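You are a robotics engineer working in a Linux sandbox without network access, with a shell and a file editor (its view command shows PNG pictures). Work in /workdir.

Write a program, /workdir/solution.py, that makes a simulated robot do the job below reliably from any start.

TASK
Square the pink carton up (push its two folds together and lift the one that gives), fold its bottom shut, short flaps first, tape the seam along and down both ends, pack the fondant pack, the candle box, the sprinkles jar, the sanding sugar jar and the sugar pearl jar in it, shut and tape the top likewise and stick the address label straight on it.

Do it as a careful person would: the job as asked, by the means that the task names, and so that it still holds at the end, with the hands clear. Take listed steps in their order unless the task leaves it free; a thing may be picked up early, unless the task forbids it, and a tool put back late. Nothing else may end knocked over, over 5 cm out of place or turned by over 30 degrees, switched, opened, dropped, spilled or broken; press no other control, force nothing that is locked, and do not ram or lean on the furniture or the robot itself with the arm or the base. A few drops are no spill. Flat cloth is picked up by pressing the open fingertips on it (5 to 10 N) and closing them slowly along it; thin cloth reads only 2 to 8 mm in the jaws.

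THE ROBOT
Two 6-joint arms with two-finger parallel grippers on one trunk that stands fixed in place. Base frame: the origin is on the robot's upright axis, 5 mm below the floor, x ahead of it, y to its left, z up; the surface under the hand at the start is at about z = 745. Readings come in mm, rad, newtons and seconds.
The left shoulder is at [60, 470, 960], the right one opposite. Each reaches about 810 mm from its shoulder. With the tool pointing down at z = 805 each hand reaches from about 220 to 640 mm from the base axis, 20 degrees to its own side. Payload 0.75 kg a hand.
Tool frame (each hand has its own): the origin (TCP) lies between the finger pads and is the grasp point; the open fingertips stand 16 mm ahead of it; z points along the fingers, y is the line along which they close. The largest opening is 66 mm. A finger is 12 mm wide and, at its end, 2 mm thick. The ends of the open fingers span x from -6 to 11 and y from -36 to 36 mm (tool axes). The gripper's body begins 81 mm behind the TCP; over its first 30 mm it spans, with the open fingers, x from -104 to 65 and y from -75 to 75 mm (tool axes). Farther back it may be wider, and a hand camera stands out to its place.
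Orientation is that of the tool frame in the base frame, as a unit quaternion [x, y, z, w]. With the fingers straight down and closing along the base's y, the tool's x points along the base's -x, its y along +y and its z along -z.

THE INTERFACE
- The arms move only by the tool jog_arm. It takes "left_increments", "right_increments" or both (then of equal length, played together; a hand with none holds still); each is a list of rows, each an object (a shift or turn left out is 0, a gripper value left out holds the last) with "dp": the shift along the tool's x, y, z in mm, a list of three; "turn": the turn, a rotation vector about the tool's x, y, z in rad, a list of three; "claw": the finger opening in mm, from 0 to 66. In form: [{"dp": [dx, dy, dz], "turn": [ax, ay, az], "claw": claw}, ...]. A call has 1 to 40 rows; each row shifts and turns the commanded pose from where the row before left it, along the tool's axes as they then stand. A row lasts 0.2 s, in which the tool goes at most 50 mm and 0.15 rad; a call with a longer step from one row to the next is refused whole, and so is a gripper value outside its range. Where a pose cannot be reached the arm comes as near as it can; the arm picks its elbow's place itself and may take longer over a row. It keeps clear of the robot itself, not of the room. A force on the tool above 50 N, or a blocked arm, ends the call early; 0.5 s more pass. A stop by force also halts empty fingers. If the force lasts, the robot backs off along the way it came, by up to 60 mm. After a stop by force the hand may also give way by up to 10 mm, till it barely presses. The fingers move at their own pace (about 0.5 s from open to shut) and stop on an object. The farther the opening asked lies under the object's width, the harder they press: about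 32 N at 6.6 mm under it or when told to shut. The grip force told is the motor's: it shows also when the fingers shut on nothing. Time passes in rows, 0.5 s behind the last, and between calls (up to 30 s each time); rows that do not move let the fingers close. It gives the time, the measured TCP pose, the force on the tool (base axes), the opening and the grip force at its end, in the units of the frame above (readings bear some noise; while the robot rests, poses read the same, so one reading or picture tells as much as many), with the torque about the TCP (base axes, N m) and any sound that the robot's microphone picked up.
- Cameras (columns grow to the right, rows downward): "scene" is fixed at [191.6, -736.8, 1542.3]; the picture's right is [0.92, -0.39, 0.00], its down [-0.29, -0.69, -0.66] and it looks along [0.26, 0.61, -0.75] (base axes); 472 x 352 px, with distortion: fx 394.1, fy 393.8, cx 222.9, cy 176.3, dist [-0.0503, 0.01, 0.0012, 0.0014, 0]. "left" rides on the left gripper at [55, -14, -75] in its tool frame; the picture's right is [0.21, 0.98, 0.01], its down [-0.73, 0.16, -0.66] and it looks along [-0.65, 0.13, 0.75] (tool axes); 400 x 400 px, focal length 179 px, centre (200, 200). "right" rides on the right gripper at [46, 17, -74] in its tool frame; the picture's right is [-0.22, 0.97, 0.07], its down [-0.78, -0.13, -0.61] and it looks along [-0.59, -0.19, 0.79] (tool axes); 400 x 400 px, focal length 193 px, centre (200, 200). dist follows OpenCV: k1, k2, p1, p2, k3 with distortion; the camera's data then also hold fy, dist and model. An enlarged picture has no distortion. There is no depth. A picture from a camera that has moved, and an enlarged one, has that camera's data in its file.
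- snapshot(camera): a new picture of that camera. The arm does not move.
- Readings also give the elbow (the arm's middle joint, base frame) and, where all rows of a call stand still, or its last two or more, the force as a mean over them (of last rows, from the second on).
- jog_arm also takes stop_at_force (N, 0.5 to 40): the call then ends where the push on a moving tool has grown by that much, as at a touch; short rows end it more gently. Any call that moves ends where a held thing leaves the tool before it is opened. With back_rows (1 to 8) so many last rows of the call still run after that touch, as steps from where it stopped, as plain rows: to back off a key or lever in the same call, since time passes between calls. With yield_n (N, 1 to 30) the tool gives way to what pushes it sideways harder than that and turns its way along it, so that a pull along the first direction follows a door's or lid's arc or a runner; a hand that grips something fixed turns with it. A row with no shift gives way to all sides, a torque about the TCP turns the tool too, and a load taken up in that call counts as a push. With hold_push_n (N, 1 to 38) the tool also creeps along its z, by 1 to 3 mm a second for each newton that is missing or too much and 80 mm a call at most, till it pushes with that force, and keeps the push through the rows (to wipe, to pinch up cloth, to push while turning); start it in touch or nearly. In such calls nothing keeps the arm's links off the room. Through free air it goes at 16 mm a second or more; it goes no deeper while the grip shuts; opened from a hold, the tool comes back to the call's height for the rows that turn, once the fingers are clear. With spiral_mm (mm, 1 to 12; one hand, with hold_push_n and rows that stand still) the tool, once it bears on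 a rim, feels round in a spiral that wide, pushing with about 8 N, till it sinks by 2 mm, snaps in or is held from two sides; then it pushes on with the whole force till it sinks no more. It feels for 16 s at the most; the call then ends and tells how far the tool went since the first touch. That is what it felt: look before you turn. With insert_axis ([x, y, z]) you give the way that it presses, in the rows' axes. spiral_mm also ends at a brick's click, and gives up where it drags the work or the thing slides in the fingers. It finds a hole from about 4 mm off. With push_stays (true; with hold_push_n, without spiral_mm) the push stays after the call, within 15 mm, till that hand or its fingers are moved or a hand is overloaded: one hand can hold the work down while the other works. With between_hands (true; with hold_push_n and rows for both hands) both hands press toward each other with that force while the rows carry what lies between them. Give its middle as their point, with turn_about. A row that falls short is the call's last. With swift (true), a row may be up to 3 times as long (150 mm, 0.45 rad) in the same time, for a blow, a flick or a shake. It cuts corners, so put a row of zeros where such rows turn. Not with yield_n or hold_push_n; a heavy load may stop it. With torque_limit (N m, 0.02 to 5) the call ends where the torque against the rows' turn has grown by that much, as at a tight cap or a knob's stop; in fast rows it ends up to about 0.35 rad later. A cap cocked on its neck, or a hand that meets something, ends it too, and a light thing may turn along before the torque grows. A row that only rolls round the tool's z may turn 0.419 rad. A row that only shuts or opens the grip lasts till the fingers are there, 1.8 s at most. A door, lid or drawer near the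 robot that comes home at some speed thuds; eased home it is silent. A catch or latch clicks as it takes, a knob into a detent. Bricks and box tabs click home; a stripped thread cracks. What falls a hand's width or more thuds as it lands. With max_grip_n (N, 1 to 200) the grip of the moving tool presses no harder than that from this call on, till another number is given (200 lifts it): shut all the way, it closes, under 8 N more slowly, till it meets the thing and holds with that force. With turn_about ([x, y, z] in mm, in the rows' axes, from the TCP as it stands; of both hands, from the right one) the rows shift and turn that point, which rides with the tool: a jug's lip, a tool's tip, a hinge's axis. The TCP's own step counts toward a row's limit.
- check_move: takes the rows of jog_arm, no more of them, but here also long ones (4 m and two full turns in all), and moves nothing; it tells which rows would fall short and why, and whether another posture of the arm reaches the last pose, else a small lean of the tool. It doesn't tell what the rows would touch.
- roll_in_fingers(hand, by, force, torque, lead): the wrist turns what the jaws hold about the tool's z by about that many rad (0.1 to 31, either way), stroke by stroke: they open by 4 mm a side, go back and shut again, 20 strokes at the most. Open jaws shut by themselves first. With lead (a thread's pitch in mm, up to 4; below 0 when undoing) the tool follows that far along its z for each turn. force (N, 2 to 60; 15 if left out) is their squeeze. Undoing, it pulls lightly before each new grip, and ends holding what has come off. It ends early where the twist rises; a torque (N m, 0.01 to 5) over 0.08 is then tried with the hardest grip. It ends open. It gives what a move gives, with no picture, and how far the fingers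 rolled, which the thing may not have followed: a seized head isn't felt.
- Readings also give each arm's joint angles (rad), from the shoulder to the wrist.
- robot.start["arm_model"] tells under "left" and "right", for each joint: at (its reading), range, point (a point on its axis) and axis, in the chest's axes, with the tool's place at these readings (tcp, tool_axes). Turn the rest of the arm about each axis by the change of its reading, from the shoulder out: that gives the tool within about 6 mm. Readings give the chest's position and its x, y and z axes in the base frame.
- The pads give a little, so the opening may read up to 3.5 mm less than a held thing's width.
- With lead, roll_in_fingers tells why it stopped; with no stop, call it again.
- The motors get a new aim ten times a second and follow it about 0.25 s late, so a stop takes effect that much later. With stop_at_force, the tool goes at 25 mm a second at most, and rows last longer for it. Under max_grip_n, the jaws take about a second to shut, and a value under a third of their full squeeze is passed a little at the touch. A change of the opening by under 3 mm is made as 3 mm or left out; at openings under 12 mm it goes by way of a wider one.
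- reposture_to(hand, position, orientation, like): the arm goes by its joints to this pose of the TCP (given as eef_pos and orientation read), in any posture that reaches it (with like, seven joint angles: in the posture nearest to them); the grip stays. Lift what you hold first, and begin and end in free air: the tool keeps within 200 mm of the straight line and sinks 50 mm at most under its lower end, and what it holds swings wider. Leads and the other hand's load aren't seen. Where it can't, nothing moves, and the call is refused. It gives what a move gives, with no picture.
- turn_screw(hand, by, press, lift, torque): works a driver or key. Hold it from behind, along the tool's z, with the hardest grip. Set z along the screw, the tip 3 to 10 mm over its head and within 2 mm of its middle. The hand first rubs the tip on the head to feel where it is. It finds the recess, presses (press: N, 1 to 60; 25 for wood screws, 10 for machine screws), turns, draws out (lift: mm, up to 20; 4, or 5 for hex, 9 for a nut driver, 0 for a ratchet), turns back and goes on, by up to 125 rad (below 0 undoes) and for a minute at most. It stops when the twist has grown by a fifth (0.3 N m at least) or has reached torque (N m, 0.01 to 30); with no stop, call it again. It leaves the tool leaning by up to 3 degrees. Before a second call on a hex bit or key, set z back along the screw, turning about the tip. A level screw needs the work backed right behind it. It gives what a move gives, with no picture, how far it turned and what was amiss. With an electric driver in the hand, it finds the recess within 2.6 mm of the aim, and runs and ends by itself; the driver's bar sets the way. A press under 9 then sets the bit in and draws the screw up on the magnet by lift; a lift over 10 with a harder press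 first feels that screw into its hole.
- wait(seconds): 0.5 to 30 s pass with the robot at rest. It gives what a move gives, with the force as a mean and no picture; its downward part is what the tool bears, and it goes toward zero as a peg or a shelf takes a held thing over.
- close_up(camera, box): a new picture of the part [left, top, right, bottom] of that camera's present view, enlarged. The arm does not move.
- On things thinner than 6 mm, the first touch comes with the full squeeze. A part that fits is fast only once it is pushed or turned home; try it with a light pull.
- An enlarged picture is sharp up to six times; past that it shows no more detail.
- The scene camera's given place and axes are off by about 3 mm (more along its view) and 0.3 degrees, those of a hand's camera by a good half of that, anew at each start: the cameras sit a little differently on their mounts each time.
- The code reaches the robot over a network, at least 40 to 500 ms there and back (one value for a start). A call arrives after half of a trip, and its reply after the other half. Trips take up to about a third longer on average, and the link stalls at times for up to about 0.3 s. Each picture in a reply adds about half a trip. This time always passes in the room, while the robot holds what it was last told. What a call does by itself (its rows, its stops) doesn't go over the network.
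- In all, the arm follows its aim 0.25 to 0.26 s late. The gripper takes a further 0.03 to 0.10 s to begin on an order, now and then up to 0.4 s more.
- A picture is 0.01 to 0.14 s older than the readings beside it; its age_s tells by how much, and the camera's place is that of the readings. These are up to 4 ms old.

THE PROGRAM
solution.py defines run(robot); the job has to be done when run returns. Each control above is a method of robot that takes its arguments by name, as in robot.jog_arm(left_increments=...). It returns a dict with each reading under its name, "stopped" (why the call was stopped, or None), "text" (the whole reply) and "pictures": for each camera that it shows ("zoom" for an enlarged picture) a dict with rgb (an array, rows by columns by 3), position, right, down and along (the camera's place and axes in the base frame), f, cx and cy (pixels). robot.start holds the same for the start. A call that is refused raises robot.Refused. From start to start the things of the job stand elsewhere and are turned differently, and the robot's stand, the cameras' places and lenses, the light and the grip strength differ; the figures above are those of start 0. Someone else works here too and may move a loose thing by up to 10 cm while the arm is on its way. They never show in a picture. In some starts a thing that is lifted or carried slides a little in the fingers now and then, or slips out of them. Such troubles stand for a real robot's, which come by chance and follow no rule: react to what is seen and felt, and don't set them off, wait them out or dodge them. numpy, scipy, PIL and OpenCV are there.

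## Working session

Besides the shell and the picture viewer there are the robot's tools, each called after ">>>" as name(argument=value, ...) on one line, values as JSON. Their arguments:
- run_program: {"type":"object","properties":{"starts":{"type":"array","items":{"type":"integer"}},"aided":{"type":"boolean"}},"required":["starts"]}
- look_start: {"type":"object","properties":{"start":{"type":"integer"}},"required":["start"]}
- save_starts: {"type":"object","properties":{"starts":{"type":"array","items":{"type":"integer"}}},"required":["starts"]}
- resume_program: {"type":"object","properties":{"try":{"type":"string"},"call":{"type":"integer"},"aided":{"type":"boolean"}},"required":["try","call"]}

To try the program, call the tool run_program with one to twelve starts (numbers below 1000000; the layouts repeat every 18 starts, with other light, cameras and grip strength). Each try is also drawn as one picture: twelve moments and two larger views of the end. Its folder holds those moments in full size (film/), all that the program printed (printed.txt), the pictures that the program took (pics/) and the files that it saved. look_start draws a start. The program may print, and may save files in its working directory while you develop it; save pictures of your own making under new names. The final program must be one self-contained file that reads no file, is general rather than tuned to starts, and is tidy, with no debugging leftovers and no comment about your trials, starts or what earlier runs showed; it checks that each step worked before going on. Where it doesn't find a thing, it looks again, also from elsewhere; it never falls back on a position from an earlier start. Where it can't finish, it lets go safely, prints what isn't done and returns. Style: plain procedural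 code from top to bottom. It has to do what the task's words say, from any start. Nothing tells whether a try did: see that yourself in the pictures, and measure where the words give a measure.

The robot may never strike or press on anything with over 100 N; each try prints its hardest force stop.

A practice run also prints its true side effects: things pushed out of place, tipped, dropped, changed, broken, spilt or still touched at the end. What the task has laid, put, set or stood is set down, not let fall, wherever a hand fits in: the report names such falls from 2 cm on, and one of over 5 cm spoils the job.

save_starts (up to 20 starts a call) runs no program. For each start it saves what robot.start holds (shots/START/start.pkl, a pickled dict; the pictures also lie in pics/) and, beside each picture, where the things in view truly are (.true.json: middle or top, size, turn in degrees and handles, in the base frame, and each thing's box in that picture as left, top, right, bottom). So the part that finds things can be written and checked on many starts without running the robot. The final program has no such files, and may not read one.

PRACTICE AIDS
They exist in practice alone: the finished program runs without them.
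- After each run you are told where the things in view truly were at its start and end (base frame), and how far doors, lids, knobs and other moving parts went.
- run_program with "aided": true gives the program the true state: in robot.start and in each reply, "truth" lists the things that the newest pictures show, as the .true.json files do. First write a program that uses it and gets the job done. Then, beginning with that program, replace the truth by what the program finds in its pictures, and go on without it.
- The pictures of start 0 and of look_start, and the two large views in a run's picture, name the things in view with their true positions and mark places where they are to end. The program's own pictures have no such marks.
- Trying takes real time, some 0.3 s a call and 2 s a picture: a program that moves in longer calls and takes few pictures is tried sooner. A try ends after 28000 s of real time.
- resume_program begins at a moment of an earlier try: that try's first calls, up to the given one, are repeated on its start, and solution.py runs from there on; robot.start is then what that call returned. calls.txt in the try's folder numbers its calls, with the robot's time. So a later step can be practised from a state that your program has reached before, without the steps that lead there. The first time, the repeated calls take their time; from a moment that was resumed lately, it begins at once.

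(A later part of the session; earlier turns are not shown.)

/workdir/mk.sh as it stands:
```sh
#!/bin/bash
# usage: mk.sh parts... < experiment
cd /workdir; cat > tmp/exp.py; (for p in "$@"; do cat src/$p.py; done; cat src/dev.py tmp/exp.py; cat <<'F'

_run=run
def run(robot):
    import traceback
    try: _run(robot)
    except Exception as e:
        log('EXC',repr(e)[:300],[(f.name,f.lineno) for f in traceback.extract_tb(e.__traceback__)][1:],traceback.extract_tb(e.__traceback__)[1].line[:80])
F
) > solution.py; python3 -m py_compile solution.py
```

```bash
cd /workdir && ls && wc -l src/*.py tmp/whole.py && cat all.sh lg.sh tmp/whole.py src/dev.py
```

```text
__pycache__
all.sh
dry.py
dryall.sh
ed.py
lg.sh
mk.sh
mont.py
pics
rec.py
runs
shots
show.sh
solution.py
src
start0
tmp
tools.py
vt.py
  357 src/base.py
  198 src/base_old.py
   81 src/carton.py
  140 src/dev.py
   19 src/dev0.py
  151 src/flaps.py
   23 src/flip.py
  189 src/goods.py
   58 src/label.py
  148 src/open.py
   59 src/room.py
  148 src/see.py
   92 src/survey.py
   84 src/tape.py
  141 src/things.py
   17 tmp/whole.py
 1905 total
#!/bin/bash
(cat /workdir/tmp/whole.py; cat) | /workdir/mk.sh base room see survey things carton goods flaps open tape flip label
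#!/bin/bash
# lg.sh run [from-tag] [grep -v pattern]
for d in /workdir/runs/$1*; do echo "== ${d##*/}"; sed -n "${2:+/MARK $2 /,\$}p" $d/log.txt | grep -v "^MARK" | grep -vE "${3:-^\$}" | grep -E "${G:-.}" | sed 's/ inside:[^N]*None//; s/ [a-z][bt]f=-\?[01]\b//g; s/ [br]w=[0-9]*//g; s/ t=[0-9.]*//; s/ M\[[^]]*\]//g; s/\[ */[/g; s/\.\([] ]\)/\1/g; s/  */ /g' | sed "${X:-}" | cut -c1-${W:-180}; grep "^MARK" $d/log.txt | awk '{printf "%s=%s ",$2,$4}'; echo; done
def shut_and_tape(k):
    fold_far_flap(); fold_near_flap(); fold_right_flap(); hold_seam(); mark(k+'hold')
def taping(k):
    box=see_carton(); stand_back(["right"]); take_gun(); roll_tape(box); stand_back(['left']); return_gun(); stand_back(['right']); peek(S['work']+S['height']*UP,200); mark(k+'taped')
def s_survey(): survey(); gauge(); stand_back()
def s_open():
    if not square_up(): raise Failed('not square')
STEPS=[('survey',s_survey),('laid',lay_out),('square',s_open),('stood',stand_on_end),('set',set_carton),('bshut',lambda:shut_and_tape('b')),('btape',lambda:taping('b')),
 ('flip',turn_over),('set2',set_carton),('splay',lambda:(splay(HANDS,100),splay(('near','far'),82))),('pack',pack),('erect',erect),('tshut',lambda:shut_and_tape('t')),('ttape',lambda:taping('t')),('label',stick_label)]
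def steps(first=None,last=None):
    N=[s[0] for s in STEPS]
    for k,f in STEPS[N.index(first) if first else 0:N.index(last)+1 if last else None]: S['step']=k; f(); mark(k)
def tried(first=None,last=None):
    import traceback
    try: steps(first,last); log('END ok')
    except Exception as e:
        log('END',S['step'],repr(e)[:200],[(f.name,f.lineno) for f in traceback.extract_tb(e.__traceback__)][2:7]); peek(S['work']+60*UP,330)

# ================================================================ practice harness
import json, pickle, copy, os, time as _time
np.set_printoptions(precision=1,suppress=True,linewidth=200)
_LOG=open('log.txt','a')
def log(*a):
    print(*a,file=_LOG); _LOG.flush()
TR={}
class Dev:
    def __init__(s,robot,n=0):
        s.r=robot; s.n=n; s.start=robot.start; s.Refused=robot.Refused; s.take(robot.start); s.rec=open('rec.pkl','ab')
    def take(s,r):
        if r.get('truth'):
            for t in r['truth']: t['n']=s.n; TR[t['name'].replace('pink carton ','')]=t
    def __getattr__(s,name):
        f=getattr(s.r,name)
        def g(**k):
            r=f(**k); s.n+=1; s.take(r)
            d={a:b for a,b in r.items() if a not in('pictures',)}
            d['pics']={c:{a:b for a,b in p.items() if a!='rgb'} for c,p in r.get('pictures',{}).items()}
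            for c,p in r.get('pictures',{}).items():
                cv2.imwrite(f'p{s.n:04d}.png',p['rgb'][:,:,::-1])
            pickle.dump((s.n,name,{a:b for a,b in k.items() if 'incre' not in a},d,copy.deepcopy({k:S.get(k) for k in('command','trim')+STATE})),s.rec); s.rec.flush()
            extra=[l for l in r.get('text','').split('\n') if l and not l.startswith(('time','left_','right_','chest','left joints','right joints','stops so far'))]
            if extra and name not in('snapshot','close_up'): log(f'  [{s.n}]',' | '.join(extra)[:260])
            return r
        return g
def mark(tag):
    n=S['robot'].n
    pickle.dump((n,{k:v for k,v in S.items() if k!='robot'},TR),open(f'state_{tag}.pkl','wb'))
    log('MARK',tag,'call',n,'t',S['reading']['time'],_time.strftime('%H:%M:%S'))
def dev_begin(robot,run=None,tag=None):
    if run is None:
        begin(Dev(robot)); return
    import glob
    n,st,tr=pickle.load(open(glob.glob(f'/workdir/runs/{run:03d}_*/state_{tag}.pkl')[0],'rb'))
    TR.update(tr); S.update(st); S['robot']=Dev(robot,n)
    for k in STATE: S.setdefault(k,{h:np.zeros(6) for h in HANDS})
    if 'left_eef_pos' in robot.start: S['reading']=robot.start
def rep(tag='',hands=HANDS):
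    s=f"[{S['robot'].n}] {tag} t={S['reading']['time']}"
    for h in ([hands] if isinstance(hands,str) else hands):
        s+=f" | {h[0]} p{pose(h)[0].astype(int)} e{(pose(h)[0]-aimed(h)[0]).round().astype(int)} F{force(h).astype(int)} M{(10*moment(h)).round().astype(int)} w{opening(h)}"
    log(s)
def _proj(c,P):
    d=np.asarray(P,float)-c['position']; z=d@c['along']
    return np.array([c['cx']+c['f']*(d@c['right'])/z,c['cy']+c['f']*(d@c['down'])/z]),c['f']/z
def peek(P,half=220,tag=''):
    if 'devcam' not in S: S['devcam']={k:v for k,v in S['robot'].snapshot(camera='scene')['pictures']['scene'].items() if k!='rgb'}
    (u,v),k=_proj(S['devcam'],P); w=min(half*k,235); h=w*0.745
    u=np.clip(u,w,472-w); v=np.clip(v,h,352-h)
    S['robot'].close_up(camera='scene',box=[int(u-w),int(v-h),int(u+w),int(v+h)])
    tell(tag)
def tell(tag=''):
    n=S['robot'].n
    s=' '.join(f"{''.join(w[0] for w in k.split())}={t['now']:.0f}" for k,t in sorted(TR.items(),key=lambda e:e[0].split()[::-1]) if 'now' in t and t['n']==n)
    for k in ('pink carton','inside','blue tape gun'):
        t=TR.get(k)
        if t and t['n']==n: s+=f" {k[-6:]}:{np.array(t.get('centre',t.get('top'))).astype(int)} y{t['yaw']:.0f} t{t.get('tilt')}"
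    log(f'[{n}] {tag} TRUE',s)
def dev_at(robot,run,n,tag):
    """resume at call n (a picture call, or one followed by another call) of a run"""
    import glob
    dev_begin(robot,run,tag); S['robot'].n=n
    for t in TR.values(): t['n']=min(t['n'],n-1)
    with open(glob.glob(f'/workdir/runs/{run:03d}_*/rec.pkl')[0],'rb') as f:
        while True:
            r=pickle.load(f)
            if r[0]<=n and 'left_eef_pos' in r[3]: S['reading']=r[3]
            if r[0]==n+1: S.update(r[4]); break

OFF6={'left':np.radians([-1,.8,-.7,2.4,.7,-3.7]),'right':np.radians([-1.5,1.4,-1.5,2.7,2.9,4.7])}
def adopt(off=OFF6):
    S['offset']=off; S['aim']={h:joints_for(h,*S['command'][h],joints(h))+off[h] for h in HANDS}; S['lead']={h:np.zeros(6) for h in HANDS}; S['trim']={h:np.zeros(6) for h in HANDS}
def true_carton():
    """origin = centre of the front wall's inner face; axes a,b,n; wall angle"""
    n0=max(t['n'] for k,t in TR.items() if 'flap' in k or 'wall' in k); ts={k:t for k,t in TR.items() if t['n']==n0}
    th=next((t['now'] if k!='back wall' else 180-t['now'] for k,t in ts.items() if 'wall' in k),None)
    if th is None: th=TR['left wall']['now']
    d=vec(np.cos(np.radians(th)),0,np.sin(np.radians(th))); A=[];B=[]
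    mid={'front':vec(0,0,0),'back':150*d,'left':vec(-110,0,0)+75*d,'right':vec(110,0,0)+75*d}; nn=vec(d[2],0,-d[0]); o={'front':-UP,'back':UP,'left':-nn,'right':nn}
    for k,t in ts.items():
        w=k.split()
        if w[-1]=='wall': A.append(mid[w[0]]+1.5*o[w[0]]); B.append(t['centre'])
        if k=='pink carton': A.append(-1.5*UP); B.append(t['centre'])
        if w[-1]=='flap': A.append(mid[w[0]]+1.5*o[w[0]]+vec(0,(1 if w[1]=='top' else -1)*(47 if w[0] in HANDS else 50.5),0)); B.append(t['pivot'])
    A=np.array(A);B=np.array(B); R=Rotation.align_vectors(B-B.mean(0),A-A.mean(0))[0].as_matrix()
    return B.mean(0)-R@A.mean(0),R,th
def frame(end=-1):
    """middle of the long flaps' hinges at the upper end, seam direction (pointing right or ahead), and the direction across"""
    O,F,th=true_carton(); a=unit(F[:,0]*vec(1,1,0)); a*=np.sign(a@vec(1,-1,0))
    return O+F@vec(75*np.cos(np.radians(th)),50.5*np.sign(F[2,1]),75*np.sin(np.radians(th))),a,np.cross(UP,a)
def truth0(st):
    return {t['name'].replace('pink carton ',''):t for c in ('scene','left','right') for t in json.load(open(f'/workdir/shots/{st%18}/pics/000_{c}.true.json'))['things']}
def true_gun():
    """roller middle and gun axes in the right tool's frame"""
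    g=TR['blue tape gun']; p,R=pose('right'); H=vec(*g['handles'][0]); G0=R@spin(vec(0,1,0),-10)@np.diag([-1.,1,-1])
    def f(r):
        G=rotmat(r)@G0
        return np.r_[H+G@vec(92.9,16.6,0)-g['centre'],wrap(bearing(G[:,0])-g['yaw'])*np.hypot(*G[:2,0]),np.degrees(np.arccos(G[2,2]))-g['tilt'],.5*(np.abs(G[2])@g['size']-np.diff(g['foot_top_z'])),r]
    G=rotmat(least_squares(f,vec(.01,.01,0)).x)@G0
    return R.T@(H+G@vec(232,-33.5,0)-p),R.T@G
def gunrep(C,a,m):
    P,G=true_gun(); p,R=pose('right'); log('   roller',np.array([a,m,UP])@(p+R@P-C),'in hand',P,np.degrees(rotvec(G@np.diag([-1.,1,-1]))))
def gauge():
    """shift from the true frame to the program's, by the flat carton"""
    O,F,th=true_carton(); S['gauge']=vec(*S['flat'][:2],S['table']+3)-O-75*F[:,0]; log('gauge',S['gauge'])
TN={'fondant pack':'fondant pack','candle box':'candle box','red jar':'sprinkles jar','blue jar':'sanding sugar jar','white jar':'sugar pearl jar','label':'address label','gun':'blue tape gun'}
def seen_log(k,n,score,doubt,agree):
    if 'gauge' not in S or TN.get(k) not in TR: return
    t=TR[TN[k]]; c=vec(*(t['handles'][0] if k=='gun' else t['centre']))+S['gauge']
    log(f"[{S['robot'].n}] seen {k}",n[:3].round(),'err',np.r_[n[:2]-c[:2],0 if 'jar' in k else wrap(n[2]-t['yaw']-90*(k=='label'),180)],f'sc {score:.2f}',doubt[:2],agree)
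def carton_log(shape,n,views,inside,around,agree):
    e=''
    try:
        O,F,th=true_carton(); c={'lying_faces':O,'standing_faces':frame()[0]}.get(shape.__name__,O+75*F[:,0])+S['gauge']
        e=np.r_[n[:2]-c[:2],wrap(n[2]-bearing(F[:,0]),180)],round(th)
    except Exception as x: pass
    log(f"[{S['robot'].n}] carton",n.round(),'err',*e,f'in {inside:.2f} out {around:.2f}',agree); tell() if len(n)>4 else 0
    pickle.dump((shape.__name__,n,S.get('height'),[{k:x for k,x in v.items() if k not in('smooth','tint','light')} for v in views],copy.deepcopy(TR)),open(f"v{S['robot'].n:04d}.pkl",'wb'))
    ims=[]
    for v in views:
        im=v['rgb'].copy()
        for ring in project(v,shape(*n)): cv2.polylines(im,[ring.round().astype(np.int32)],True,(0,255,0),1)
        ims.append(cv2.resize(im,(400,400)))
    cv2.imwrite(f"c{S['robot'].n:04d}.png",np.hstack(ims)[:,:,::-1])
def dev_from(robot,run,tag):
    """resume whichever try of the run(s) matches robot.start"""
    import glob
    best=[]
    for f in glob.glob(f'/workdir/runs/{run}*/state_{tag}.pkl'): best.append(pickle.load(open(f,'rb')))
    def far(b):
        if 'left_eef_pos' in robot.start: return sum(np.abs(np.subtract(b[1]['reading'][h+'_eef_pos'],robot.start[h+'_eef_pos'])).sum() for h in HANDS)
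        return 0
    if 'left_eef_pos' not in robot.start and len(best)>1: robot.start=robot.wait(seconds=.5); k=1
    else: k=0
    n,st,tr=min(best,key=far); TR.update(tr); S.update(st); S['robot']=Dev(robot,n+k)
    if 'left_eef_pos' in robot.start: S['reading']=robot.start
def tips():
    C,a,m=S['box']; log('   tips',*[f"{h[0]}{(np.array([a,m,UP])@(pose(h)[0]+pose(h)[1]@vec(0,(opening(h)/2+1)*(-1 if h=='left' else 1),16)-C)).round()} F{(np.array([a,m,UP])@force(h)).round()}" for h in HANDS])
```

```bash
cd /workdir && cat src/base.py src/room.py
```

```text
import re

import cv2
import numpy as np
from scipy.optimize import least_squares
from scipy.spatial.transform import Rotation

HANDS = ("left", "right")
SIDE = {"left": 1.0, "right": -1.0}
UP = np.array([0.0, 0.0, 1.0])
TIP = 16.0              # the fingertips stand this far ahead of the TCP

S = {}                  # what is known so far: the robot, its last reading, the commanded poses, the things


class Failed(Exception):
    """A step did not work and could not be put right."""


# ---------------------------------------------------------------- geometry

def vec(*v):
    return np.array(v, float)


def unit(v):
    return np.asarray(v, float) / np.linalg.norm(v)


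def heading(deg):
    return vec(np.cos(np.radians(deg)), np.sin(np.radians(deg)), 0)


def bearing(v):
    return np.degrees(np.arctan2(v[1], v[0]))


def wrap(deg, period=360.0):
    return (deg + period / 2) % period - period / 2


def spin(axis, deg):
    return Rotation.from_rotvec(unit(axis) * np.radians(deg)).as_matrix()


def rotvec(R):
    return Rotation.from_matrix(R).as_rotvec()


def rotmat(v):
    return Rotation.from_rotvec(v).as_matrix()


def aim(z, y=None, x=None):
    """Tool axes with the fingers along z, and the tool's y or x as near as can be to the one given."""
    z = unit(z)
    y = unit(np.cross(z, x)) if y is None else unit(y - z * np.dot(y, z))
    return np.column_stack([np.cross(y, z), y, z])


# ---------------------------------------------------------------- the arms

UPPER_ARM, FOREARM, HAND = 305.85, 300.0, 199.7
ELBOW_SET = np.arctan2(59.55, 300.0)
LOW = vec(-3.054, -1.815, 0.035, -3.054, -1.832, -3.054)
HIGH = vec(3.054, 1.221, 3.106, 3.054, 2.199, 3.054)
STIFFNESS = vec(50, 230, 230, 65, 45, 10)       # of the joints, N m for each radian
FRICTION = vec(4, 12, 12, 4, 3, 8) / 1000       # so many radians a joint stays behind its motor's aim
SAG = vec(15, 30, 35, 60, 60, 60) / 1000        # and at most so many it gives way under the weight
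LONGEST_LEAD = 75.0     # the robot drops a command that lies farther than this from the tool
STATE = ("aim", "lead", "push", "sense")
MIRROR = np.diag([1.0, -1.0, 1.0])
TOOL_AT_ZERO = np.array([[0.0, 0, 1], [0, 1, 0], [-1, 0, 0]])


def about(i, rad):
    c, s = np.cos(rad), np.sin(rad)
    R = np.eye(3)
    j, k = (i + 1) % 3, (i + 2) % 3
    R[j, j], R[j, k], R[k, j], R[k, k] = c, -s, s, c
    return R


def arm_points(hand, q):
    """Elbow, wrist, TCP and tool axes at the six joint angles q."""
    R = about(2, q[0]) @ about(1, q[1])
    elbow = vec(60, -470, 960) + R @ vec(59.55, 0, 300)
    R = R @ about(1, q[2] - np.pi / 2)
    wrist = elbow + FOREARM * R[:, 0]
    R = R @ about(0, q[3]) @ about(1, q[4]) @ about(0, q[5])
    M = MIRROR if hand == "left" else np.eye(3)
    return *(np.array([elbow, wrist, wrist + HAND * R[:, 0]]) @ M + S["base"][hand]), M @ R @ TOOL_AT_ZERO @ M


def joints_for(hand, p, R, near):
    """The joint angles nearest to `near` for a pose, whatever their range; None beyond the arm's length."""
    p = p - S["base"][hand]
    if hand == "left":
        p, R = MIRROR @ p, MIRROR @ R @ MIRROR
    w = p - HAND * R[:, 2] - vec(60, -470, 960)
    out, far = np.hypot(w[0], w[1]), np.linalg.norm(w)
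    if not 120 < far < UPPER_ARM + FOREARM - 1:
        return None
    lift = np.arccos((UPPER_ARM ** 2 + far ** 2 - FOREARM ** 2) / (2 * UPPER_ARM * far))
    bend = np.arccos((far ** 2 - UPPER_ARM ** 2 - FOREARM ** 2) / (2 * UPPER_ARM * FOREARM))
    q = [np.arctan2(w[1], w[0]), np.arctan2(out, w[2]) - lift - ELBOW_SET, bend + ELBOW_SET]
    W = (about(2, q[0]) @ about(1, q[1] + q[2] - np.pi / 2)).T @ R @ TOOL_AT_ZERO.T
    ways = []
    for s in (1, -1):
        way = vec(*q, np.arctan2(s * W[1, 0], -s * W[2, 0]), s * np.arccos(np.clip(W[0, 0], -1, 1)),
                  np.arctan2(s * W[0, 1], s * W[0, 2]))
        ways.append(near + wrap(way - near, 2 * np.pi))
    return min(ways, key=lambda way: np.abs(way - near).sum())


def joint_room(q):
    return -1.0 if q is None else min((q - LOW).min(), (HIGH - q).min())


def jacobian(hand, q):
    """Metres and radians at the TCP for each radian of each joint."""
    p, R = arm_points(hand, q)[2:]
    columns = []
    for nudge in 1e-5 * np.eye(6):
        p1, R1 = arm_points(hand, q + nudge)[2:]
        columns.append(np.r_[(p1 - p) / 1000, rotvec(R1 @ R.T)] / 1e-5)
    return np.column_stack(columns)


def read_pose(hand):
    r = S["reading"]
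    return r[hand + "_eef_pos"] + S["base"][hand], Rotation.from_quat(r[hand + "_orientation"]).as_matrix()


def joints(hand):
    """The true joint angles: those read, put right by the offsets found in the calibration."""
    q = np.delete(np.array(S["reading"][hand + "_joint angles"], float), 2)
    finer = joints_for(hand, *read_pose(hand), q)
    return (q if finer is None or np.abs(finer - q).max() > 0.03 else finer) + S["offset"][hand]


def pose(hand):
    return arm_points(hand, joints(hand))[2:]


def force(hand):
    return np.array(S["reading"][hand + "_wrist_force"], float)


def moment(hand):
    return np.array(S["reading"][hand + "_moment"], float)


def opening(hand):
    return S["reading"][hand + "_gripper_width"]


def aimed(hand):
    return arm_points(hand, S["aim"][hand])[2:]


def way(p=None, R=None, claw=None, push=None, q=None):
    """A way point: reached along a line, or with all joints turning evenly if they are given.

    `push` is the force that the hand is to press with there, with or without a torque about the TCP."""
    return dict(p=p, R=R, claw=claw, push=None if push is None else np.r_[push, 0, 0, 0][:6], q=q)


def leg(hand, q0, point, speed, turn, rows=None):
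    """The joint angles from q0 to a way point, one row apart."""
    p0, R0 = arm_points(hand, q0)[2:]
    if point["q"] is not None:
        change = point["q"] - q0
        rates = [jacobian(hand, q0 + t * change) @ change for t in np.linspace(0, 1, 5)]
        need = max(max(np.linalg.norm(r[:3]) * 5000 / speed, np.linalg.norm(r[3:]) / turn) for r in rates)
        rows = rows or int(max(need, np.abs(change).max() / 0.2)) + 1
        return [q0 + change * k / rows for k in range(1, rows + 1)]
    shift = np.zeros(3) if point["p"] is None else point["p"] - p0
    twist = np.zeros(3) if point["R"] is None else rotvec(R0.T @ point["R"])
    rows = rows or int(max(np.linalg.norm(shift) * 5 / speed, np.linalg.norm(twist) / turn)) + 1
    out = [q0]
    for k in range(1, rows + 1):
        out.append(joints_for(hand, p0 + shift * k / rows, R0 @ rotmat(twist * k / rows), out[-1]))
        if joint_room(out[-1]) < 0:
            raise Failed(f"the {hand} arm does not reach {np.round(p0 + shift * k / rows)}")
    return out[1:]


def ordered(hand, q, lead):
    """The pose to command so that the motors aim `lead` beyond the true joint angles q."""
    return arm_points(hand, np.clip(q + lead - S["offset"][hand], LOW + 0.01, HIGH - 0.01))[2:]


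def lead_for(hand, q, push):
    """How far the motors must aim beyond the joint angles q for the hand to press with that force and torque."""
    J = jacobian(hand, q)
    lead = J.T @ push / STIFFNESS
    return lead / max(1.0, 1000 * np.linalg.norm(J[:3] @ lead) / (0.7 * LONGEST_LEAD))


def strain(hand):
    return np.linalg.norm(S["command"][hand][0] - read_pose(hand)[0])


def state_of(hand):
    return np.array([S[key][hand] for key in STATE])


def plan_rows(paths, speed, turn):
    """For each hand its rows, the hands in time with each other.

    A row holds the joint angles, the motors' lead, the part of it that is a push, the way that each joint last
    turned (its friction acts against that), and the opening."""
    plan = {hand: [(state_of(hand), None)] for hand in paths}
    for i in range(max(len(path) for path in paths.values())):
        points = {hand: path[min(i, len(path) - 1)] for hand, path in paths.items()}
        rows = max(len(leg(hand, plan[hand][-1][0][0], point, speed, turn)) for hand, point in points.items())
        for hand, point in points.items():
            q0, _, push0, sense = plan[hand][-1][0]
            steps = leg(hand, q0, point, speed, turn, rows)
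            push1 = 0 if point["push"] is None else lead_for(hand, steps[-1], point["push"])
            for k, (before, q) in enumerate(zip([q0] + steps, steps)):
                sense = np.clip(sense + (q - before) / 0.003, -1, 1)
                push = push0 + (push1 - push0) * (k + 1) / rows
                plan[hand].append((np.array([q, S["trim"][hand] + FRICTION * sense + push, push, sense]), point["claw"]))
    return {hand: rows[1:] for hand, rows in plan.items()}


def short_rows(plan):
    """The same plan, with rows that are too long for the robot split up."""
    fine, last = {hand: [] for hand in plan}, {hand: state_of(hand) for hand in plan}
    for rows in zip(*plan.values()):
        parts = 1
        for hand, (state, _) in zip(plan, rows):
            (p0, R0), (p1, R1) = ordered(hand, *last[hand][:2]), ordered(hand, *state[:2])
            parts = max(parts, 1 + int(max(np.linalg.norm(p1 - p0) / 45, np.linalg.norm(rotvec(R0.T @ R1)) / 0.135,
                                           np.abs(state[0] - last[hand][0]).max() / 0.25)))
        for hand, (state, claw) in zip(plan, rows):
            fine[hand] += [(last[hand] + (state - last[hand]) * (k + 1) / parts, claw) for k in range(parts)]
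            last[hand] = state
    return fine


def play(plan, options):
    """Send planned rows to the robot. Gives why they were stopped, or None, and the commanded poses on the way."""
    orders, passed = {}, {}
    for hand, rows in plan.items():
        passed[hand] = [S["command"][hand]] + [ordered(hand, *state[:2]) for state, _ in rows]
        orders[hand + "_increments"] = [
            {"dp": (R0.T @ (p1 - p0)).tolist(), "turn": rotvec(R0.T @ R1).tolist(),
             **({} if claw is None else {"claw": float(claw)})}
            for (p0, R0), (p1, R1), (_, claw) in zip(passed[hand], passed[hand][1:], rows)]
    S["reading"] = S["robot"].jog_arm(**orders, **options)
    return S["reading"]["stopped"] or ("out of reach" if "out of reach" in S["reading"]["text"] else None), passed


def move(left=None, right=None, speed=150, turn=0.12, loose=True, **options):
    """Take the hands through way points. Gives why the move was stopped, or None.

    With `loose`, the move goes on when something that lay between the fingers leaves them."""
    paths = {hand: [path] if isinstance(path, dict) else path for hand, path in zip(HANDS, (left, right)) if path}
    plan, restarts = plan_rows(paths, speed, turn), 0
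    while any(plan.values()):
        plan = short_rows(plan)
        part = {hand: rows[:40] for hand, rows in plan.items()}
        stopped, passed = play(part, options)
        if stopped and loose and "left the tool" in stopped and restarts < 12:
            restarts += 1
            row = re.search(r"row (\d+)", stopped)
            count = len(next(iter(plan.values())))
            done = min(int(row[1]) if row else 40, 40, count - 1)
            plan = {hand: plan.get(hand, [(state_of(hand), None)] * count)[done:] for hand in HANDS}
            for hand in HANDS:
                take_stock(hand)
        elif stopped:
            for hand in part if "row's line" in stopped else HANDS:
                take_stock(hand, passed[hand] if "row's line" in stopped else None)
            return stopped
        else:
            for hand, rows in part.items():
                S["command"][hand] = passed[hand][-1]
                for key, value in zip(STATE, rows[-1][0]):
                    S[key][hand] = value
            plan = {hand: rows[40:] for hand, rows in plan.items()}
            for hand in HANDS if max(map(strain, HANDS)) > LONGEST_LEAD else ():
                take_stock(hand)
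    return None


def travel(left=None, right=None, speed=200, turn=0.12):
    """Move through free air, and learn from where the hands come to rest how much the joints sag there."""
    stopped = move(left, right, speed, turn)
    if stopped:
        raise Failed("a hand was stopped on its way: " + stopped)
    for hand, path in zip(HANDS, (left, right)):
        if path and (np.abs(S["aim"][hand] + S["lead"][hand] - joints(hand)) > SAG + vec(0, 0.025, 0, 0, 0, 0)).any():
            restate(hand)
        if path:
            short = S["aim"][hand] - joints(hand)
            S["trim"][hand] = np.clip(S["trim"][hand] + 0.8 * short, -SAG, SAG)
            S["aim"][hand], S["lead"][hand] = joints(hand), S["lead"][hand] + short


def restate(hand):
    """Give the robot the commanded pose outright: rows only add to it, and it is changed unasked near the robot."""
    p, R = S["command"][hand]
    before = S["aim"][hand] + S["lead"][hand] - joints(hand)
    try:
        S["reading"] = S["robot"].reposture_to(hand=hand, position=(p - S["base"][hand]).tolist(), like=list(S["reading"][hand + "_joint angles"]),
                                               orientation=Rotation.from_matrix(R).as_quat().tolist())
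    except S["robot"].Refused as e:
        log('refused', e)
    log(f"[{S['robot'].n}] restate", hand, (1000 * before).astype(int), (1000 * (S["aim"][hand] + S["lead"][hand] - joints(hand))).astype(int))


def take_stock(hand, line=None):
    """Note where a stop has left the commanded pose: on the rows' line as far as the tool got, or else at the tool."""
    p, R = read_pose(hand)
    places = [] if line else [(p, R)]
    for (p0, R0), (p1, R1) in zip(line, line[1:]) if line else []:
        t = np.clip(np.dot(p - p0, p1 - p0) / max(np.dot(p1 - p0, p1 - p0), 1e-9), 0, 1)
        places.append((p0 + t * (p1 - p0), R0 @ rotmat(t * rotvec(R0.T @ R1))))
    S["command"][hand] = min(places, key=lambda place: np.linalg.norm(place[0] - p))
    q = joints_for(hand, *S["command"][hand], joints(hand) - S["offset"][hand])
    S["aim"][hand] = joints(hand)
    S["lead"][hand] = np.zeros(6) if q is None else q + S["offset"][hand] - joints(hand)
    S["push"][hand], S["sense"][hand] = np.zeros(6), np.zeros(6)


def course(hand, *path):
    """The joint angles all along a path, begun with the wrist bent its usual way."""
    steps = [joints_for(hand, path[0]["p"], path[0]["R"], vec(0, 0, 1.5, 0, 1.5, 0))]
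    if steps[0] is not None and steps[0][4] < 0:
        steps[0] = wrap(steps[0] * vec(1, 1, 1, 1, -1, 1) + np.pi * vec(0, 0, 0, 1, 0, 1), 2 * np.pi)
    if joint_room(steps[0]) < 0:
        raise Failed(f"the {hand} arm does not reach {np.round(path[0]['p'])}")
    for point in path[1:]:
        steps += leg(hand, steps[-1], point, 150, 0.12)
    return np.array(steps)


def posture(hand, *path):
    return course(hand, *path)[0]


def onto(hand, *path):
    """A way point that takes the arm by its joints to the beginning of a path."""
    return way(q=posture(hand, *path), claw=path[0]["claw"])


def begin(robot):
    S.update(robot=robot, reading=robot.start, command={}, base={hand: np.zeros(3) for hand in HANDS})
    for key in STATE + ("trim", "offset"):
        S[key] = {hand: np.zeros(6) for hand in HANDS}
    for hand in HANDS:
        take_stock(hand)
        restate(hand)


# ---------------------------------------------------------------- room for the hands

def block(centre, axes, size, round=False):
    return dict(centre=np.array(centre, float), axes=axes, size=np.array(size, float), round=round)


PLATFORM = block((0, 0, 783), np.eye(3), (356, 1200, 100))      # that the arms stand on


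def gaps(points, blocks):
    """The distance from each point to the nearest of the blocks, below zero inside one."""
    least = np.full(points.shape[:-1], 1000.0)
    for b in blocks:
        local = np.abs((points - b["centre"]) @ b["axes"])
        if b["round"]:
            local[..., 0], local[..., 1] = np.hypot(local[..., 0], local[..., 1]), 0
        out = local - b["size"] / 2
        least = np.minimum(least, np.linalg.norm(np.maximum(out, 0), axis=-1) + np.minimum(out.max(-1), 0))
    return least


def lattice(*spans):
    return np.stack(np.meshgrid(*[np.linspace(*span) for span in spans]), -1).reshape(-1, len(spans))


def footprint(thing):
    ring = np.array([heading(deg) for deg in range(0, 360, 15)])
    ring = ring / (1 if thing["round"] else np.abs(ring).max(1)[:, None])
    return thing["centre"] + (np.vstack([ring, ring + UP]) * thing["size"] / 2) @ thing["axes"].T


def hand_points(p, R, claw):
    u, v, t = lattice((-1, 1, 3), (-1, 1, 2), (0, 1, 7)).T
    return p + np.vstack([np.column_stack([u * (7 + 23 * t), v * (claw / 2 + 3 + 22 * t), TIP - 97 * t]),
                          lattice((-25, 25, 2), (-75, 75, 9), (-111, -81, 3)),
                          lattice((40, 65, 2), (-30, 30, 4), (-100, -70, 3)),
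                          lattice((-111, -60, 4), (-21, 21, 3), (-140, -96, 3)),
                          lattice((-35, 35, 3), (-35, 35, 3), (-200, -120, 4))]) @ R.T


def stretch(hand, p, R):
    return np.linalg.norm(p - HAND * R[:, 2] - vec(60, 470 * SIDE[hand], 960) - S["base"][hand])


def reaches(hand, *path, most=592):
    """Whether the arm gets along a path with room in its joints, its elbow and its wrist never straight."""
    if max(stretch(hand, w["p"], w["R"]) for w in path) > most:
        return False
    try:
        steps = course(hand, *path)
    except Failed:
        return False
    return joint_room(steps) > 0.08 and steps[:, 4].min() > 0.2


def obstacles(but=None):
    return [b for name, b in S["things"].items() if name != but] + S["carton blocks"] + [PLATFORM]
```

>>> run_program(starts=[0,3,6,12], aided=true)

```text
start 0: the program ran to its end; ended at 186 s after 101 calls; force stops 0; side effects: none; picture: runs/085_start0/film.png
truly, at the start (base frame, mm): fondant pack middle [335.0, 125.0, 762.0], turned 91.0 degrees; pink carton inside top [444.0, -167.0, 823.0], turned -100.0 degrees; candle box middle [331.0, 8.0, 757.0], turned -79.0 degrees; sprinkles jar middle [350.0, 213.0, 781.0], turned 161.0 degrees; sanding sugar jar middle [493.0, 210.0, 781.0], turned -149.0 degrees; sugar pearl jar middle [492.0, -29.0, 781.0], turned 38.0 degrees; address label middle [577.0, 89.0, 820.0], turned -91.0 degrees; pink carton front bottom flap middle [401.0, -159.0, 747.0], turned to 0.0 degrees (shut 90.0, open 0.0); pink carton left bottom flap middle [411.0, -125.0, 753.0], turned to 0.0 degrees (shut 90.0, open 0.0); pink carton back bottom flap middle [374.0, -307.0, 756.0], turned to 0.0 degrees (shut 90.0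, open 0.0); pink carton right bottom flap middle [372.0, -342.0, 749.0], turned to -0.0 degrees (shut 90.0, open 0.0); pink carton left wall middle [494.0, -140.0, 753.0], turned to 2.0 degrees (shut 90.0, open 0.0); pink carton back wall middle [462.0, -322.0, 756.0], turned to 178.0 degrees (shut 90.0, open 0.0); label feeder middle [603.0, 88.0, 782.0], turned -91.0 degrees; pink carton right wall middle [456.0, -357.0, 749.0], turned to 2.0 degrees (shut 90.0, open 0.0); pink carton left top flap middle [578.0, -155.0, 753.0], turned to 0.0 degrees (shut 90.0, open 0.0)
truly, at the end (base frame, mm): pink carton middle [389.0, -210.0, 747.0], turned -80.0 degrees; fondant pack middle [335.0, 125.0, 762.0], turned 91.0 degrees; pink carton inside top [345.0, -218.0, 823.0], turned -80.0 degrees; candle box middle [418.0, 147.0, 757.0], turned -89.0 degrees; sprinkles jar middle [350.0, 213.0, 781.0], turned 161.0 degrees; sanding sugar jar middle [493.0, 210.0, 781.0], turned -149.0 degrees; sugar pearl jar middle [347.0, 296.0, 781.0], turned -38.0 degrees; address label middle [577.0, 89.0, 820.0], turned -91.0 degrees; pink carton back bottom flap middle [326.0, -373.0, 756.0], turned to 0.0 degrees (shut 90.0, open 0.0); pink carton right bottom flap middle [336.0, -407.0, 749.0], turned to -0.0 degrees (shut 90.0, open 0.0); pink carton back wall middle [414.0, -358.0, 756.0], turned to 178.0 degrees (shut 90.0, open 0.0); pink carton front bottom flap middle [301.0, -225.0, 747.0], turned to 0.0 degrees (shut 90.0, open 0.0); pink carton left bottom flap middle [299.0, -190.0, 753.0], turned to 0.0 degrees (shut 90.0, open 0.0); label feeder middle [603.0, 88.0, 782.0], turned -91.0 degrees; pink carton left wall middle [383.0, -176.0, 753.0], turned to 2.0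 degrees (shut 90.0, open 0.0); pink carton back top flap middle [501.0, -343.0, 756.0], turned to 0.0 degrees (shut 90.0, open 0.0)
truly, parts that move: pink carton front bottom flap turns from 90 (shut) to 0 (open) degrees: 0 at the start, 0 to 0 on the way, 0 at the end; pink carton left bottom flap turns from 90 (shut) to 0 (open) degrees: 0 at the start, 0 to 0 on the way, 0 at the end; pink carton back bottom flap turns from 90 (shut) to 0 (open) degrees: 0 at the start, 0 to 0 on the way, 0 at the end; pink carton right bottom flap turns from 90 (shut) to 0 (open) degrees: -0 at the start, -0 to -0 on the way, -0 at the end; pink carton left wall turns from 90 (shut) to 0 (open) degrees: 2 at the start, 2 to 2 on the way, 2 at the end; pink carton back wall turns from 90 (shut) to 0 (open) degrees: 178 at the start, 178 to 178 on the way, 178 at the end; pink carton right wall turns from 90 (shut) to 0 (open) degrees: 2 at the start, 2 to 2 on the way, 2 at the end; pink carton left top flap turns from 90 (shut) to 0 (open) degrees: 0 at the start, 0 to 0 on the way, 0 at the end

start 3: the program ran to its end; ended at 322 s after 191 calls; force stops 1, the hardest at 50 N; side effects: order carton left bottom is still touched; order carton back bottom is still touched; picture: runs/085_start3/film.png
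truly, at the start (base frame, mm): pink carton middle [387.0, -174.0, 737.0], turned -60.0 degrees; fondant pack middle [299.0, 43.0, 752.0], turned 70.0 degrees; pink carton inside top [348.0, -196.0, 814.0], turned -60.0 degrees; candle box middle [336.0, 198.0, 748.0], turned -94.0 degrees; sprinkles jar middle [394.0, 181.0, 772.0], turned 176.0 degrees; sanding sugar jar middle [403.0, 18.0, 772.0], turned 20.0 degrees; sugar pearl jar middle [532.0, -29.0, 772.0], turned 3.0 degrees; address label middle [538.0, 110.0, 811.0], turned -71.0 degrees; pink carton left bottom flap middle [296.0, -186.0, 744.0], turned to 0.0 degrees (shut 90.0, open 0.0); pink carton left wall middle [369.0, -143.0, 744.0], turned to 2.0 degrees (shut 90.0, open 0.0); pink carton front bottom flap middle [310.0, -218.0, 737.0], turned to 0.0 degrees (shut 90.0, open 0.0); label feeder middle [562.0, 119.0, 773.0], turned -71.0 degrees; pink carton left top flap middle [443.0, -101.0, 744.0], turned to 0.0 degrees (shut 90.0, open 0.0); pink carton front top flap middle [464.0, -129.0, 737.0], turned to 0.0 degrees (shut 90.0, open 0.0); pink carton back bottom flap middle [385.0, -348.0, 747.0], turned to 0.0 degrees (shut 90.0, open 0.0); pink carton back wall middle [462.0, -304.0, 747.0], turned to 178.0 degrees (shut 90.0, open 0.0)
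truly, at the end (base frame, mm): pink carton middle [492.0, -250.0, 859.0], turned -23.0 degrees; fondant pack middle [420.0, 269.0, 752.0], turned -149.0 degrees; pink carton inside top [521.0, -181.0, 905.0], turned -23.0 degrees; candle box middle [336.0, 198.0, 748.0], turned -94.0 degrees; sprinkles jar middle [394.0, 181.0, 772.0], turned 176.0 degrees; sanding sugar jar middle [251.0, 195.0, 772.0], turned 51.0 degrees; address label middle [538.0, 110.0, 811.0], turned -71.0 degrees; pink carton left bottom flap middle [438.0, -147.0, 939.0], turned to 31.4 degrees (shut 90.0, open 0.0); pink carton back bottom flap middle [555.0, -112.0, 951.0], turned to -1.8 degrees (shut 90.0, open 0.0); pink carton front bottom flap middle [491.0, -252.0, 947.0], turned to -0.1 degrees (shut 90.0, open 0.0); pink carton left wall middle [421.0, -137.0, 860.0], turned to 88.1 degrees (shut 90.0, open 0.0); pink carton back wall middle [556.0, -111.0, 862.0], turned to 91.9 degrees (shut 90.0, open 0.0); pink carton right bottom flap middle [599.0, -213.0, 931.0], turned to 52.7 degrees (shut 90.0, open 0.0); pink carton left top flap middle [423.0, -135.0, 775.0], turned to 0.4 degrees (shut 90.0, open 0.0); pink carton right wall middle [627.0, -224.0, 861.0], turned to 88.1 degrees (shut 90.0, open 0.0); pink carton front top flap middle [498.0, -237.0, 772.0], turned to 18.6 degrees (shut 90.0, open 0.0)
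truly, parts that move: pink carton left bottom flap turns from 90 (shut) to 0 (open) degrees: 0 at the start, -13 to 31.4 on the way, 31.4 at the end; pink carton left wall turns from 90 (shut) to 0 (open) degrees: 2 at the start, 2 to 135 on the way, 88.1 at the end; pink carton front bottom flap turns from 90 (shut) to 0 (open) degrees: 0 at the start, -0.7 to 0.4 on the way, -0.1 at the end; pink carton left top flap turns from 90 (shut) to 0 (open) degrees: 0 at the start, -0.1 to 0.4 on the way, 0.4 at the end; pink carton front top flap turns from 90 (shut) to 0 (open) degrees: 0 at the start, 0 to 18.6 on the way, 18.6 at the end; pink carton back bottom flap turns from 90 (shut) to 0 (open) degrees: 0 at the start, -1.8 to 1.1 on the way, -1.8 at the end; pink carton back wall turns from 90 (shut) to 0 (open) degrees: 178 at the start, 45 to 178 on the way, 91.9 at the end; pink carton right bottom flap turns from 90 (shut) to 0 (open) degrees: -0 at the start, -0 to 100.6 on the way, 52.7 at the end

start 6: the program ran to its end; ended at 236 s after 134 calls; force stops 1, the hardest at 50 N; side effects: order carton left bottom is still touched; picture: runs/085_start6/film.png
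truly, at the start (base frame, mm): pink carton middle [432.0, -75.0, 740.0], turned -91.0 degrees; fondant pack middle [306.0, 216.0, 754.0], turned 5.0 degrees; pink carton inside top [387.0, -74.0, 817.0], turned -91.0 degrees; candle box middle [445.0, 245.0, 751.0], turned 86.0 degrees; sprinkles jar middle [333.0, 128.0, 772.0], turned -109.0 degrees; sanding sugar jar middle [458.0, 92.0, 772.0], turned 113.0 degrees; sugar pearl jar middle [368.0, 320.0, 772.0], turned 46.0 degrees; address label middle [582.0, 206.0, 813.0], turned -80.0 degrees; pink carton left bottom flap middle [348.0, -38.0, 747.0], turned to 0.0 degrees (shut 90.0, open 0.0); pink carton front bottom flap middle [343.0, -73.0, 740.0], turned to 0.0 degrees (shut 90.0, open 0.0); pink carton back bottom flap middle [339.0, -223.0, 749.0], turned to 0.0 degrees (shut 90.0, open 0.0); pink carton left wall middle [433.0, -40.0, 747.0], turned to 2.0 degrees (shut 90.0, open 0.0); pink carton back wall middle [428.0, -225.0, 749.0], turned to 178.0 degrees (shut 90.0, open 0.0); pink carton left top flap middle [518.0, -42.0, 747.0], turned to 0.0 degrees (shut 90.0, open 0.0); pink carton front top flap middle [521.0, -78.0, 740.0], turned to 0.0 degrees (shut 90.0, open 0.0); label feeder middle [608.0, 210.0, 776.0], turned -80.0 degrees
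truly, at the end (base frame, mm): pink carton middle [497.0, -281.0, 865.0], turned -25.0 degrees; fondant pack middle [306.0, 216.0, 754.0], turned 5.0 degrees; pink carton inside top [530.0, -212.0, 909.0], turned -25.0 degrees; candle box middle [445.0, 245.0, 751.0], turned 86.0 degrees; sprinkles jar middle [333.0, 128.0, 772.0], turned -109.0 degrees; sanding sugar jar middle [458.0, 92.0, 772.0], turned 113.0 degrees; sugar pearl jar middle [368.0, 320.0, 772.0], turned 46.0 degrees; address label middle [582.0, 206.0, 813.0], turned -80.0 degrees; pink carton left bottom flap middle [423.0, -161.0, 949.0], turned to -8.2 degrees (shut 90.0, open 0.0); pink carton back bottom flap middle [559.0, -145.0, 953.0], turned to 6.3 degrees (shut 90.0, open 0.0); pink carton left wall middle [428.0, -164.0, 865.0], turned to 90.8 degrees (shut 90.0, open 0.0); pink carton front bottom flap middle [497.0, -282.0, 954.0], turned to -0.5 degrees (shut 90.0, open 0.0); pink carton back wall middle [561.0, -141.0, 865.0], turned to 89.2 degrees (shut 90.0, open 0.0); pink carton right bottom flap middle [596.0, -243.0, 921.0], turned to 75.6 degrees (shut 90.0, open 0.0); pink carton left top flap middle [428.0, -164.0, 780.0], turned to 0.1 degrees (shut 90.0, open 0.0); pink carton back top flap middle [561.0, -140.0, 776.0], turned to -1.1 degrees (shut 90.0, open 0.0)
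truly, parts that move: pink carton left bottom flap turns from 90 (shut) to 0 (open) degrees: 0 at the start, -16.9 to 0.5 on the way, -8.2 at the end; pink carton front bottom flap turns from 90 (shut) to 0 (open) degrees: 0 at the start, -0.5 to 0.1 on the way, -0.5 at the end; pink carton back bottom flap turns from 90 (shut) to 0 (open) degrees: 0 at the start, -2.7 to 6.3 on the way, 6.3 at the end; pink carton left wall turns from 90 (shut) to 0 (open) degrees: 2 at the start, 2 to 135 on the way, 90.8 at the end; pink carton back wall turns from 90 (shut) to 0 (open) degrees: 178 at the start, 45 to 178 on the way, 89.2 at the end; pink carton left top flap turns from 90 (shut) to 0 (open) degrees: 0 at the start, 0 to 0.1 on the way, 0.1 at the end; pink carton front top flap turns from 90 (shut) to 0 (open) degrees: 0 at the start, 0 to 3.5 on the way, 2.4 at the end; pink carton back top flap turns from 90 (shut) to 0 (open) degrees: 0 at the start, -1.2 to 0.1 on the way, -1.1 at the end

start 12: the program ran to its end; ended at 249 s after 152 calls; force stops 1, the hardest at 50 N; side effects: order carton back bottom is still touched; order carton left bottom is still touched; picture: runs/085_start12/film.png
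truly, at the start (base frame, mm): fondant pack middle [287.0, 55.0, 759.0], turned -98.0 degrees; pink carton inside top [417.0, -257.0, 821.0], turned 12.0 degrees; candle box middle [417.0, 138.0, 754.0], turned 78.0 degrees; sprinkles jar middle [345.0, 232.0, 776.0], turned -41.0 degrees; sanding sugar jar middle [465.0, 9.0, 776.0], turned -91.0 degrees; sugar pearl jar middle [488.0, 251.0, 776.0], turned 85.0 degrees; address label middle [573.0, 36.0, 817.0], turned -93.0 degrees; pink carton left wall middle [373.0, -221.0, 750.0], turned to 2.0 degrees (shut 90.0, open 0.0); pink carton left top flap middle [356.0, -138.0, 750.0], turned to 0.0 degrees (shut 90.0, open 0.0); pink carton left bottom flap middle [391.0, -304.0, 750.0], turned to 0.0 degrees (shut 90.0, open 0.0); pink carton front top flap middle [389.0, -127.0, 744.0], turned to 0.0 degrees (shut 90.0, open 0.0); pink carton front bottom flap middle [426.0, -301.0, 744.0], turned to 0.0 degrees (shut 90.0, open 0.0); label feeder middle [599.0, 35.0, 780.0], turned -93.0 degrees; pink carton back top flap middle [536.0, -96.0, 753.0], turned to 0.0 degrees (shut 90.0, open 0.0); pink carton back wall middle [554.0, -183.0, 753.0], turned to 178.0 degrees (shut 90.0, open 0.0); pink carton back bottom flap middle [572.0, -270.0, 753.0], turned to 0.0 degrees (shut 90.0, open 0.0)
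truly, at the end (base frame, mm): pink carton middle [436.0, -274.0, 869.0], turned -47.0 degrees; fondant pack middle [287.0, 55.0, 759.0], turned -98.0 degrees; pink carton inside top [492.0, -222.0, 913.0], turned -47.0 degrees; candle box middle [417.0, 138.0, 754.0], turned 78.0 degrees; sprinkles jar middle [345.0, 232.0, 776.0], turned -41.0 degrees; sanding sugar jar middle [266.0, 195.0, 776.0], turned -140.0 degrees; sugar pearl jar middle [488.0, 251.0, 776.0], turned 85.0 degrees; address label middle [573.0, 36.0, 817.0], turned -93.0 degrees; pink carton left bottom flap middle [409.0, -134.0, 953.0], turned to -9.4 degrees (shut 90.0, open 0.0); pink carton back bottom flap middle [541.0, -168.0, 957.0], turned to 7.1 degrees (shut 90.0, open 0.0); pink carton left wall middle [414.0, -138.0, 869.0], turned to 92.2 degrees (shut 90.0, open 0.0); pink carton back wall middle [545.0, -165.0, 869.0], turned to 87.8 degrees (shut 90.0, open 0.0); pink carton front bottom flap middle [437.0, -274.0, 958.0], turned to 1.3 degrees (shut 90.0, open 0.0); pink carton right bottom flap middle [541.0, -276.0, 927.0], turned to 72.5 degrees (shut 90.0, open 0.0); pink carton left top flap middle [414.0, -138.0, 784.0], turned to 0.1 degrees (shut 90.0, open 0.0); pink carton back top flap middle [545.0, -166.0, 780.0], turned to 0.1 degrees (shut 90.0, open 0.0)
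truly, parts that move: pink carton left wall turns from 90 (shut) to 0 (open) degrees: 2 at the start, 2 to 135 on the way, 92.2 at the end; pink carton left top flap turns from 90 (shut) to 0 (open) degrees: 0 at the start, 0 to 0.1 on the way, 0.1 at the end; pink carton left bottom flap turns from 90 (shut) to 0 (open) degrees: 0 at the start, -17.4 to 0.4 on the way, -9.4 at the end; pink carton front top flap turns from 90 (shut) to 0 (open) degrees: 0 at the start, 0 to 1.4 on the way, 0.5 at the end; pink carton front bottom flap turns from 90 (shut) to 0 (open) degrees: 0 at the start, -0.6 to 3.8 on the way, 1.3 at the end; pink carton back top flap turns from 90 (shut) to 0 (open) degrees: 0 at the start, 0 to 0.3 on the way, 0.1 at the end; pink carton back wall turns from 90 (shut) to 0 (open) degrees: 178 at the start, 45 to 178 on the way, 87.8 at the end; pink carton back bottom flap turns from 90 (shut) to 0 (open) degrees: 0 at the start, -1.9 to 9.2 on the way, 7.1 at the end
```

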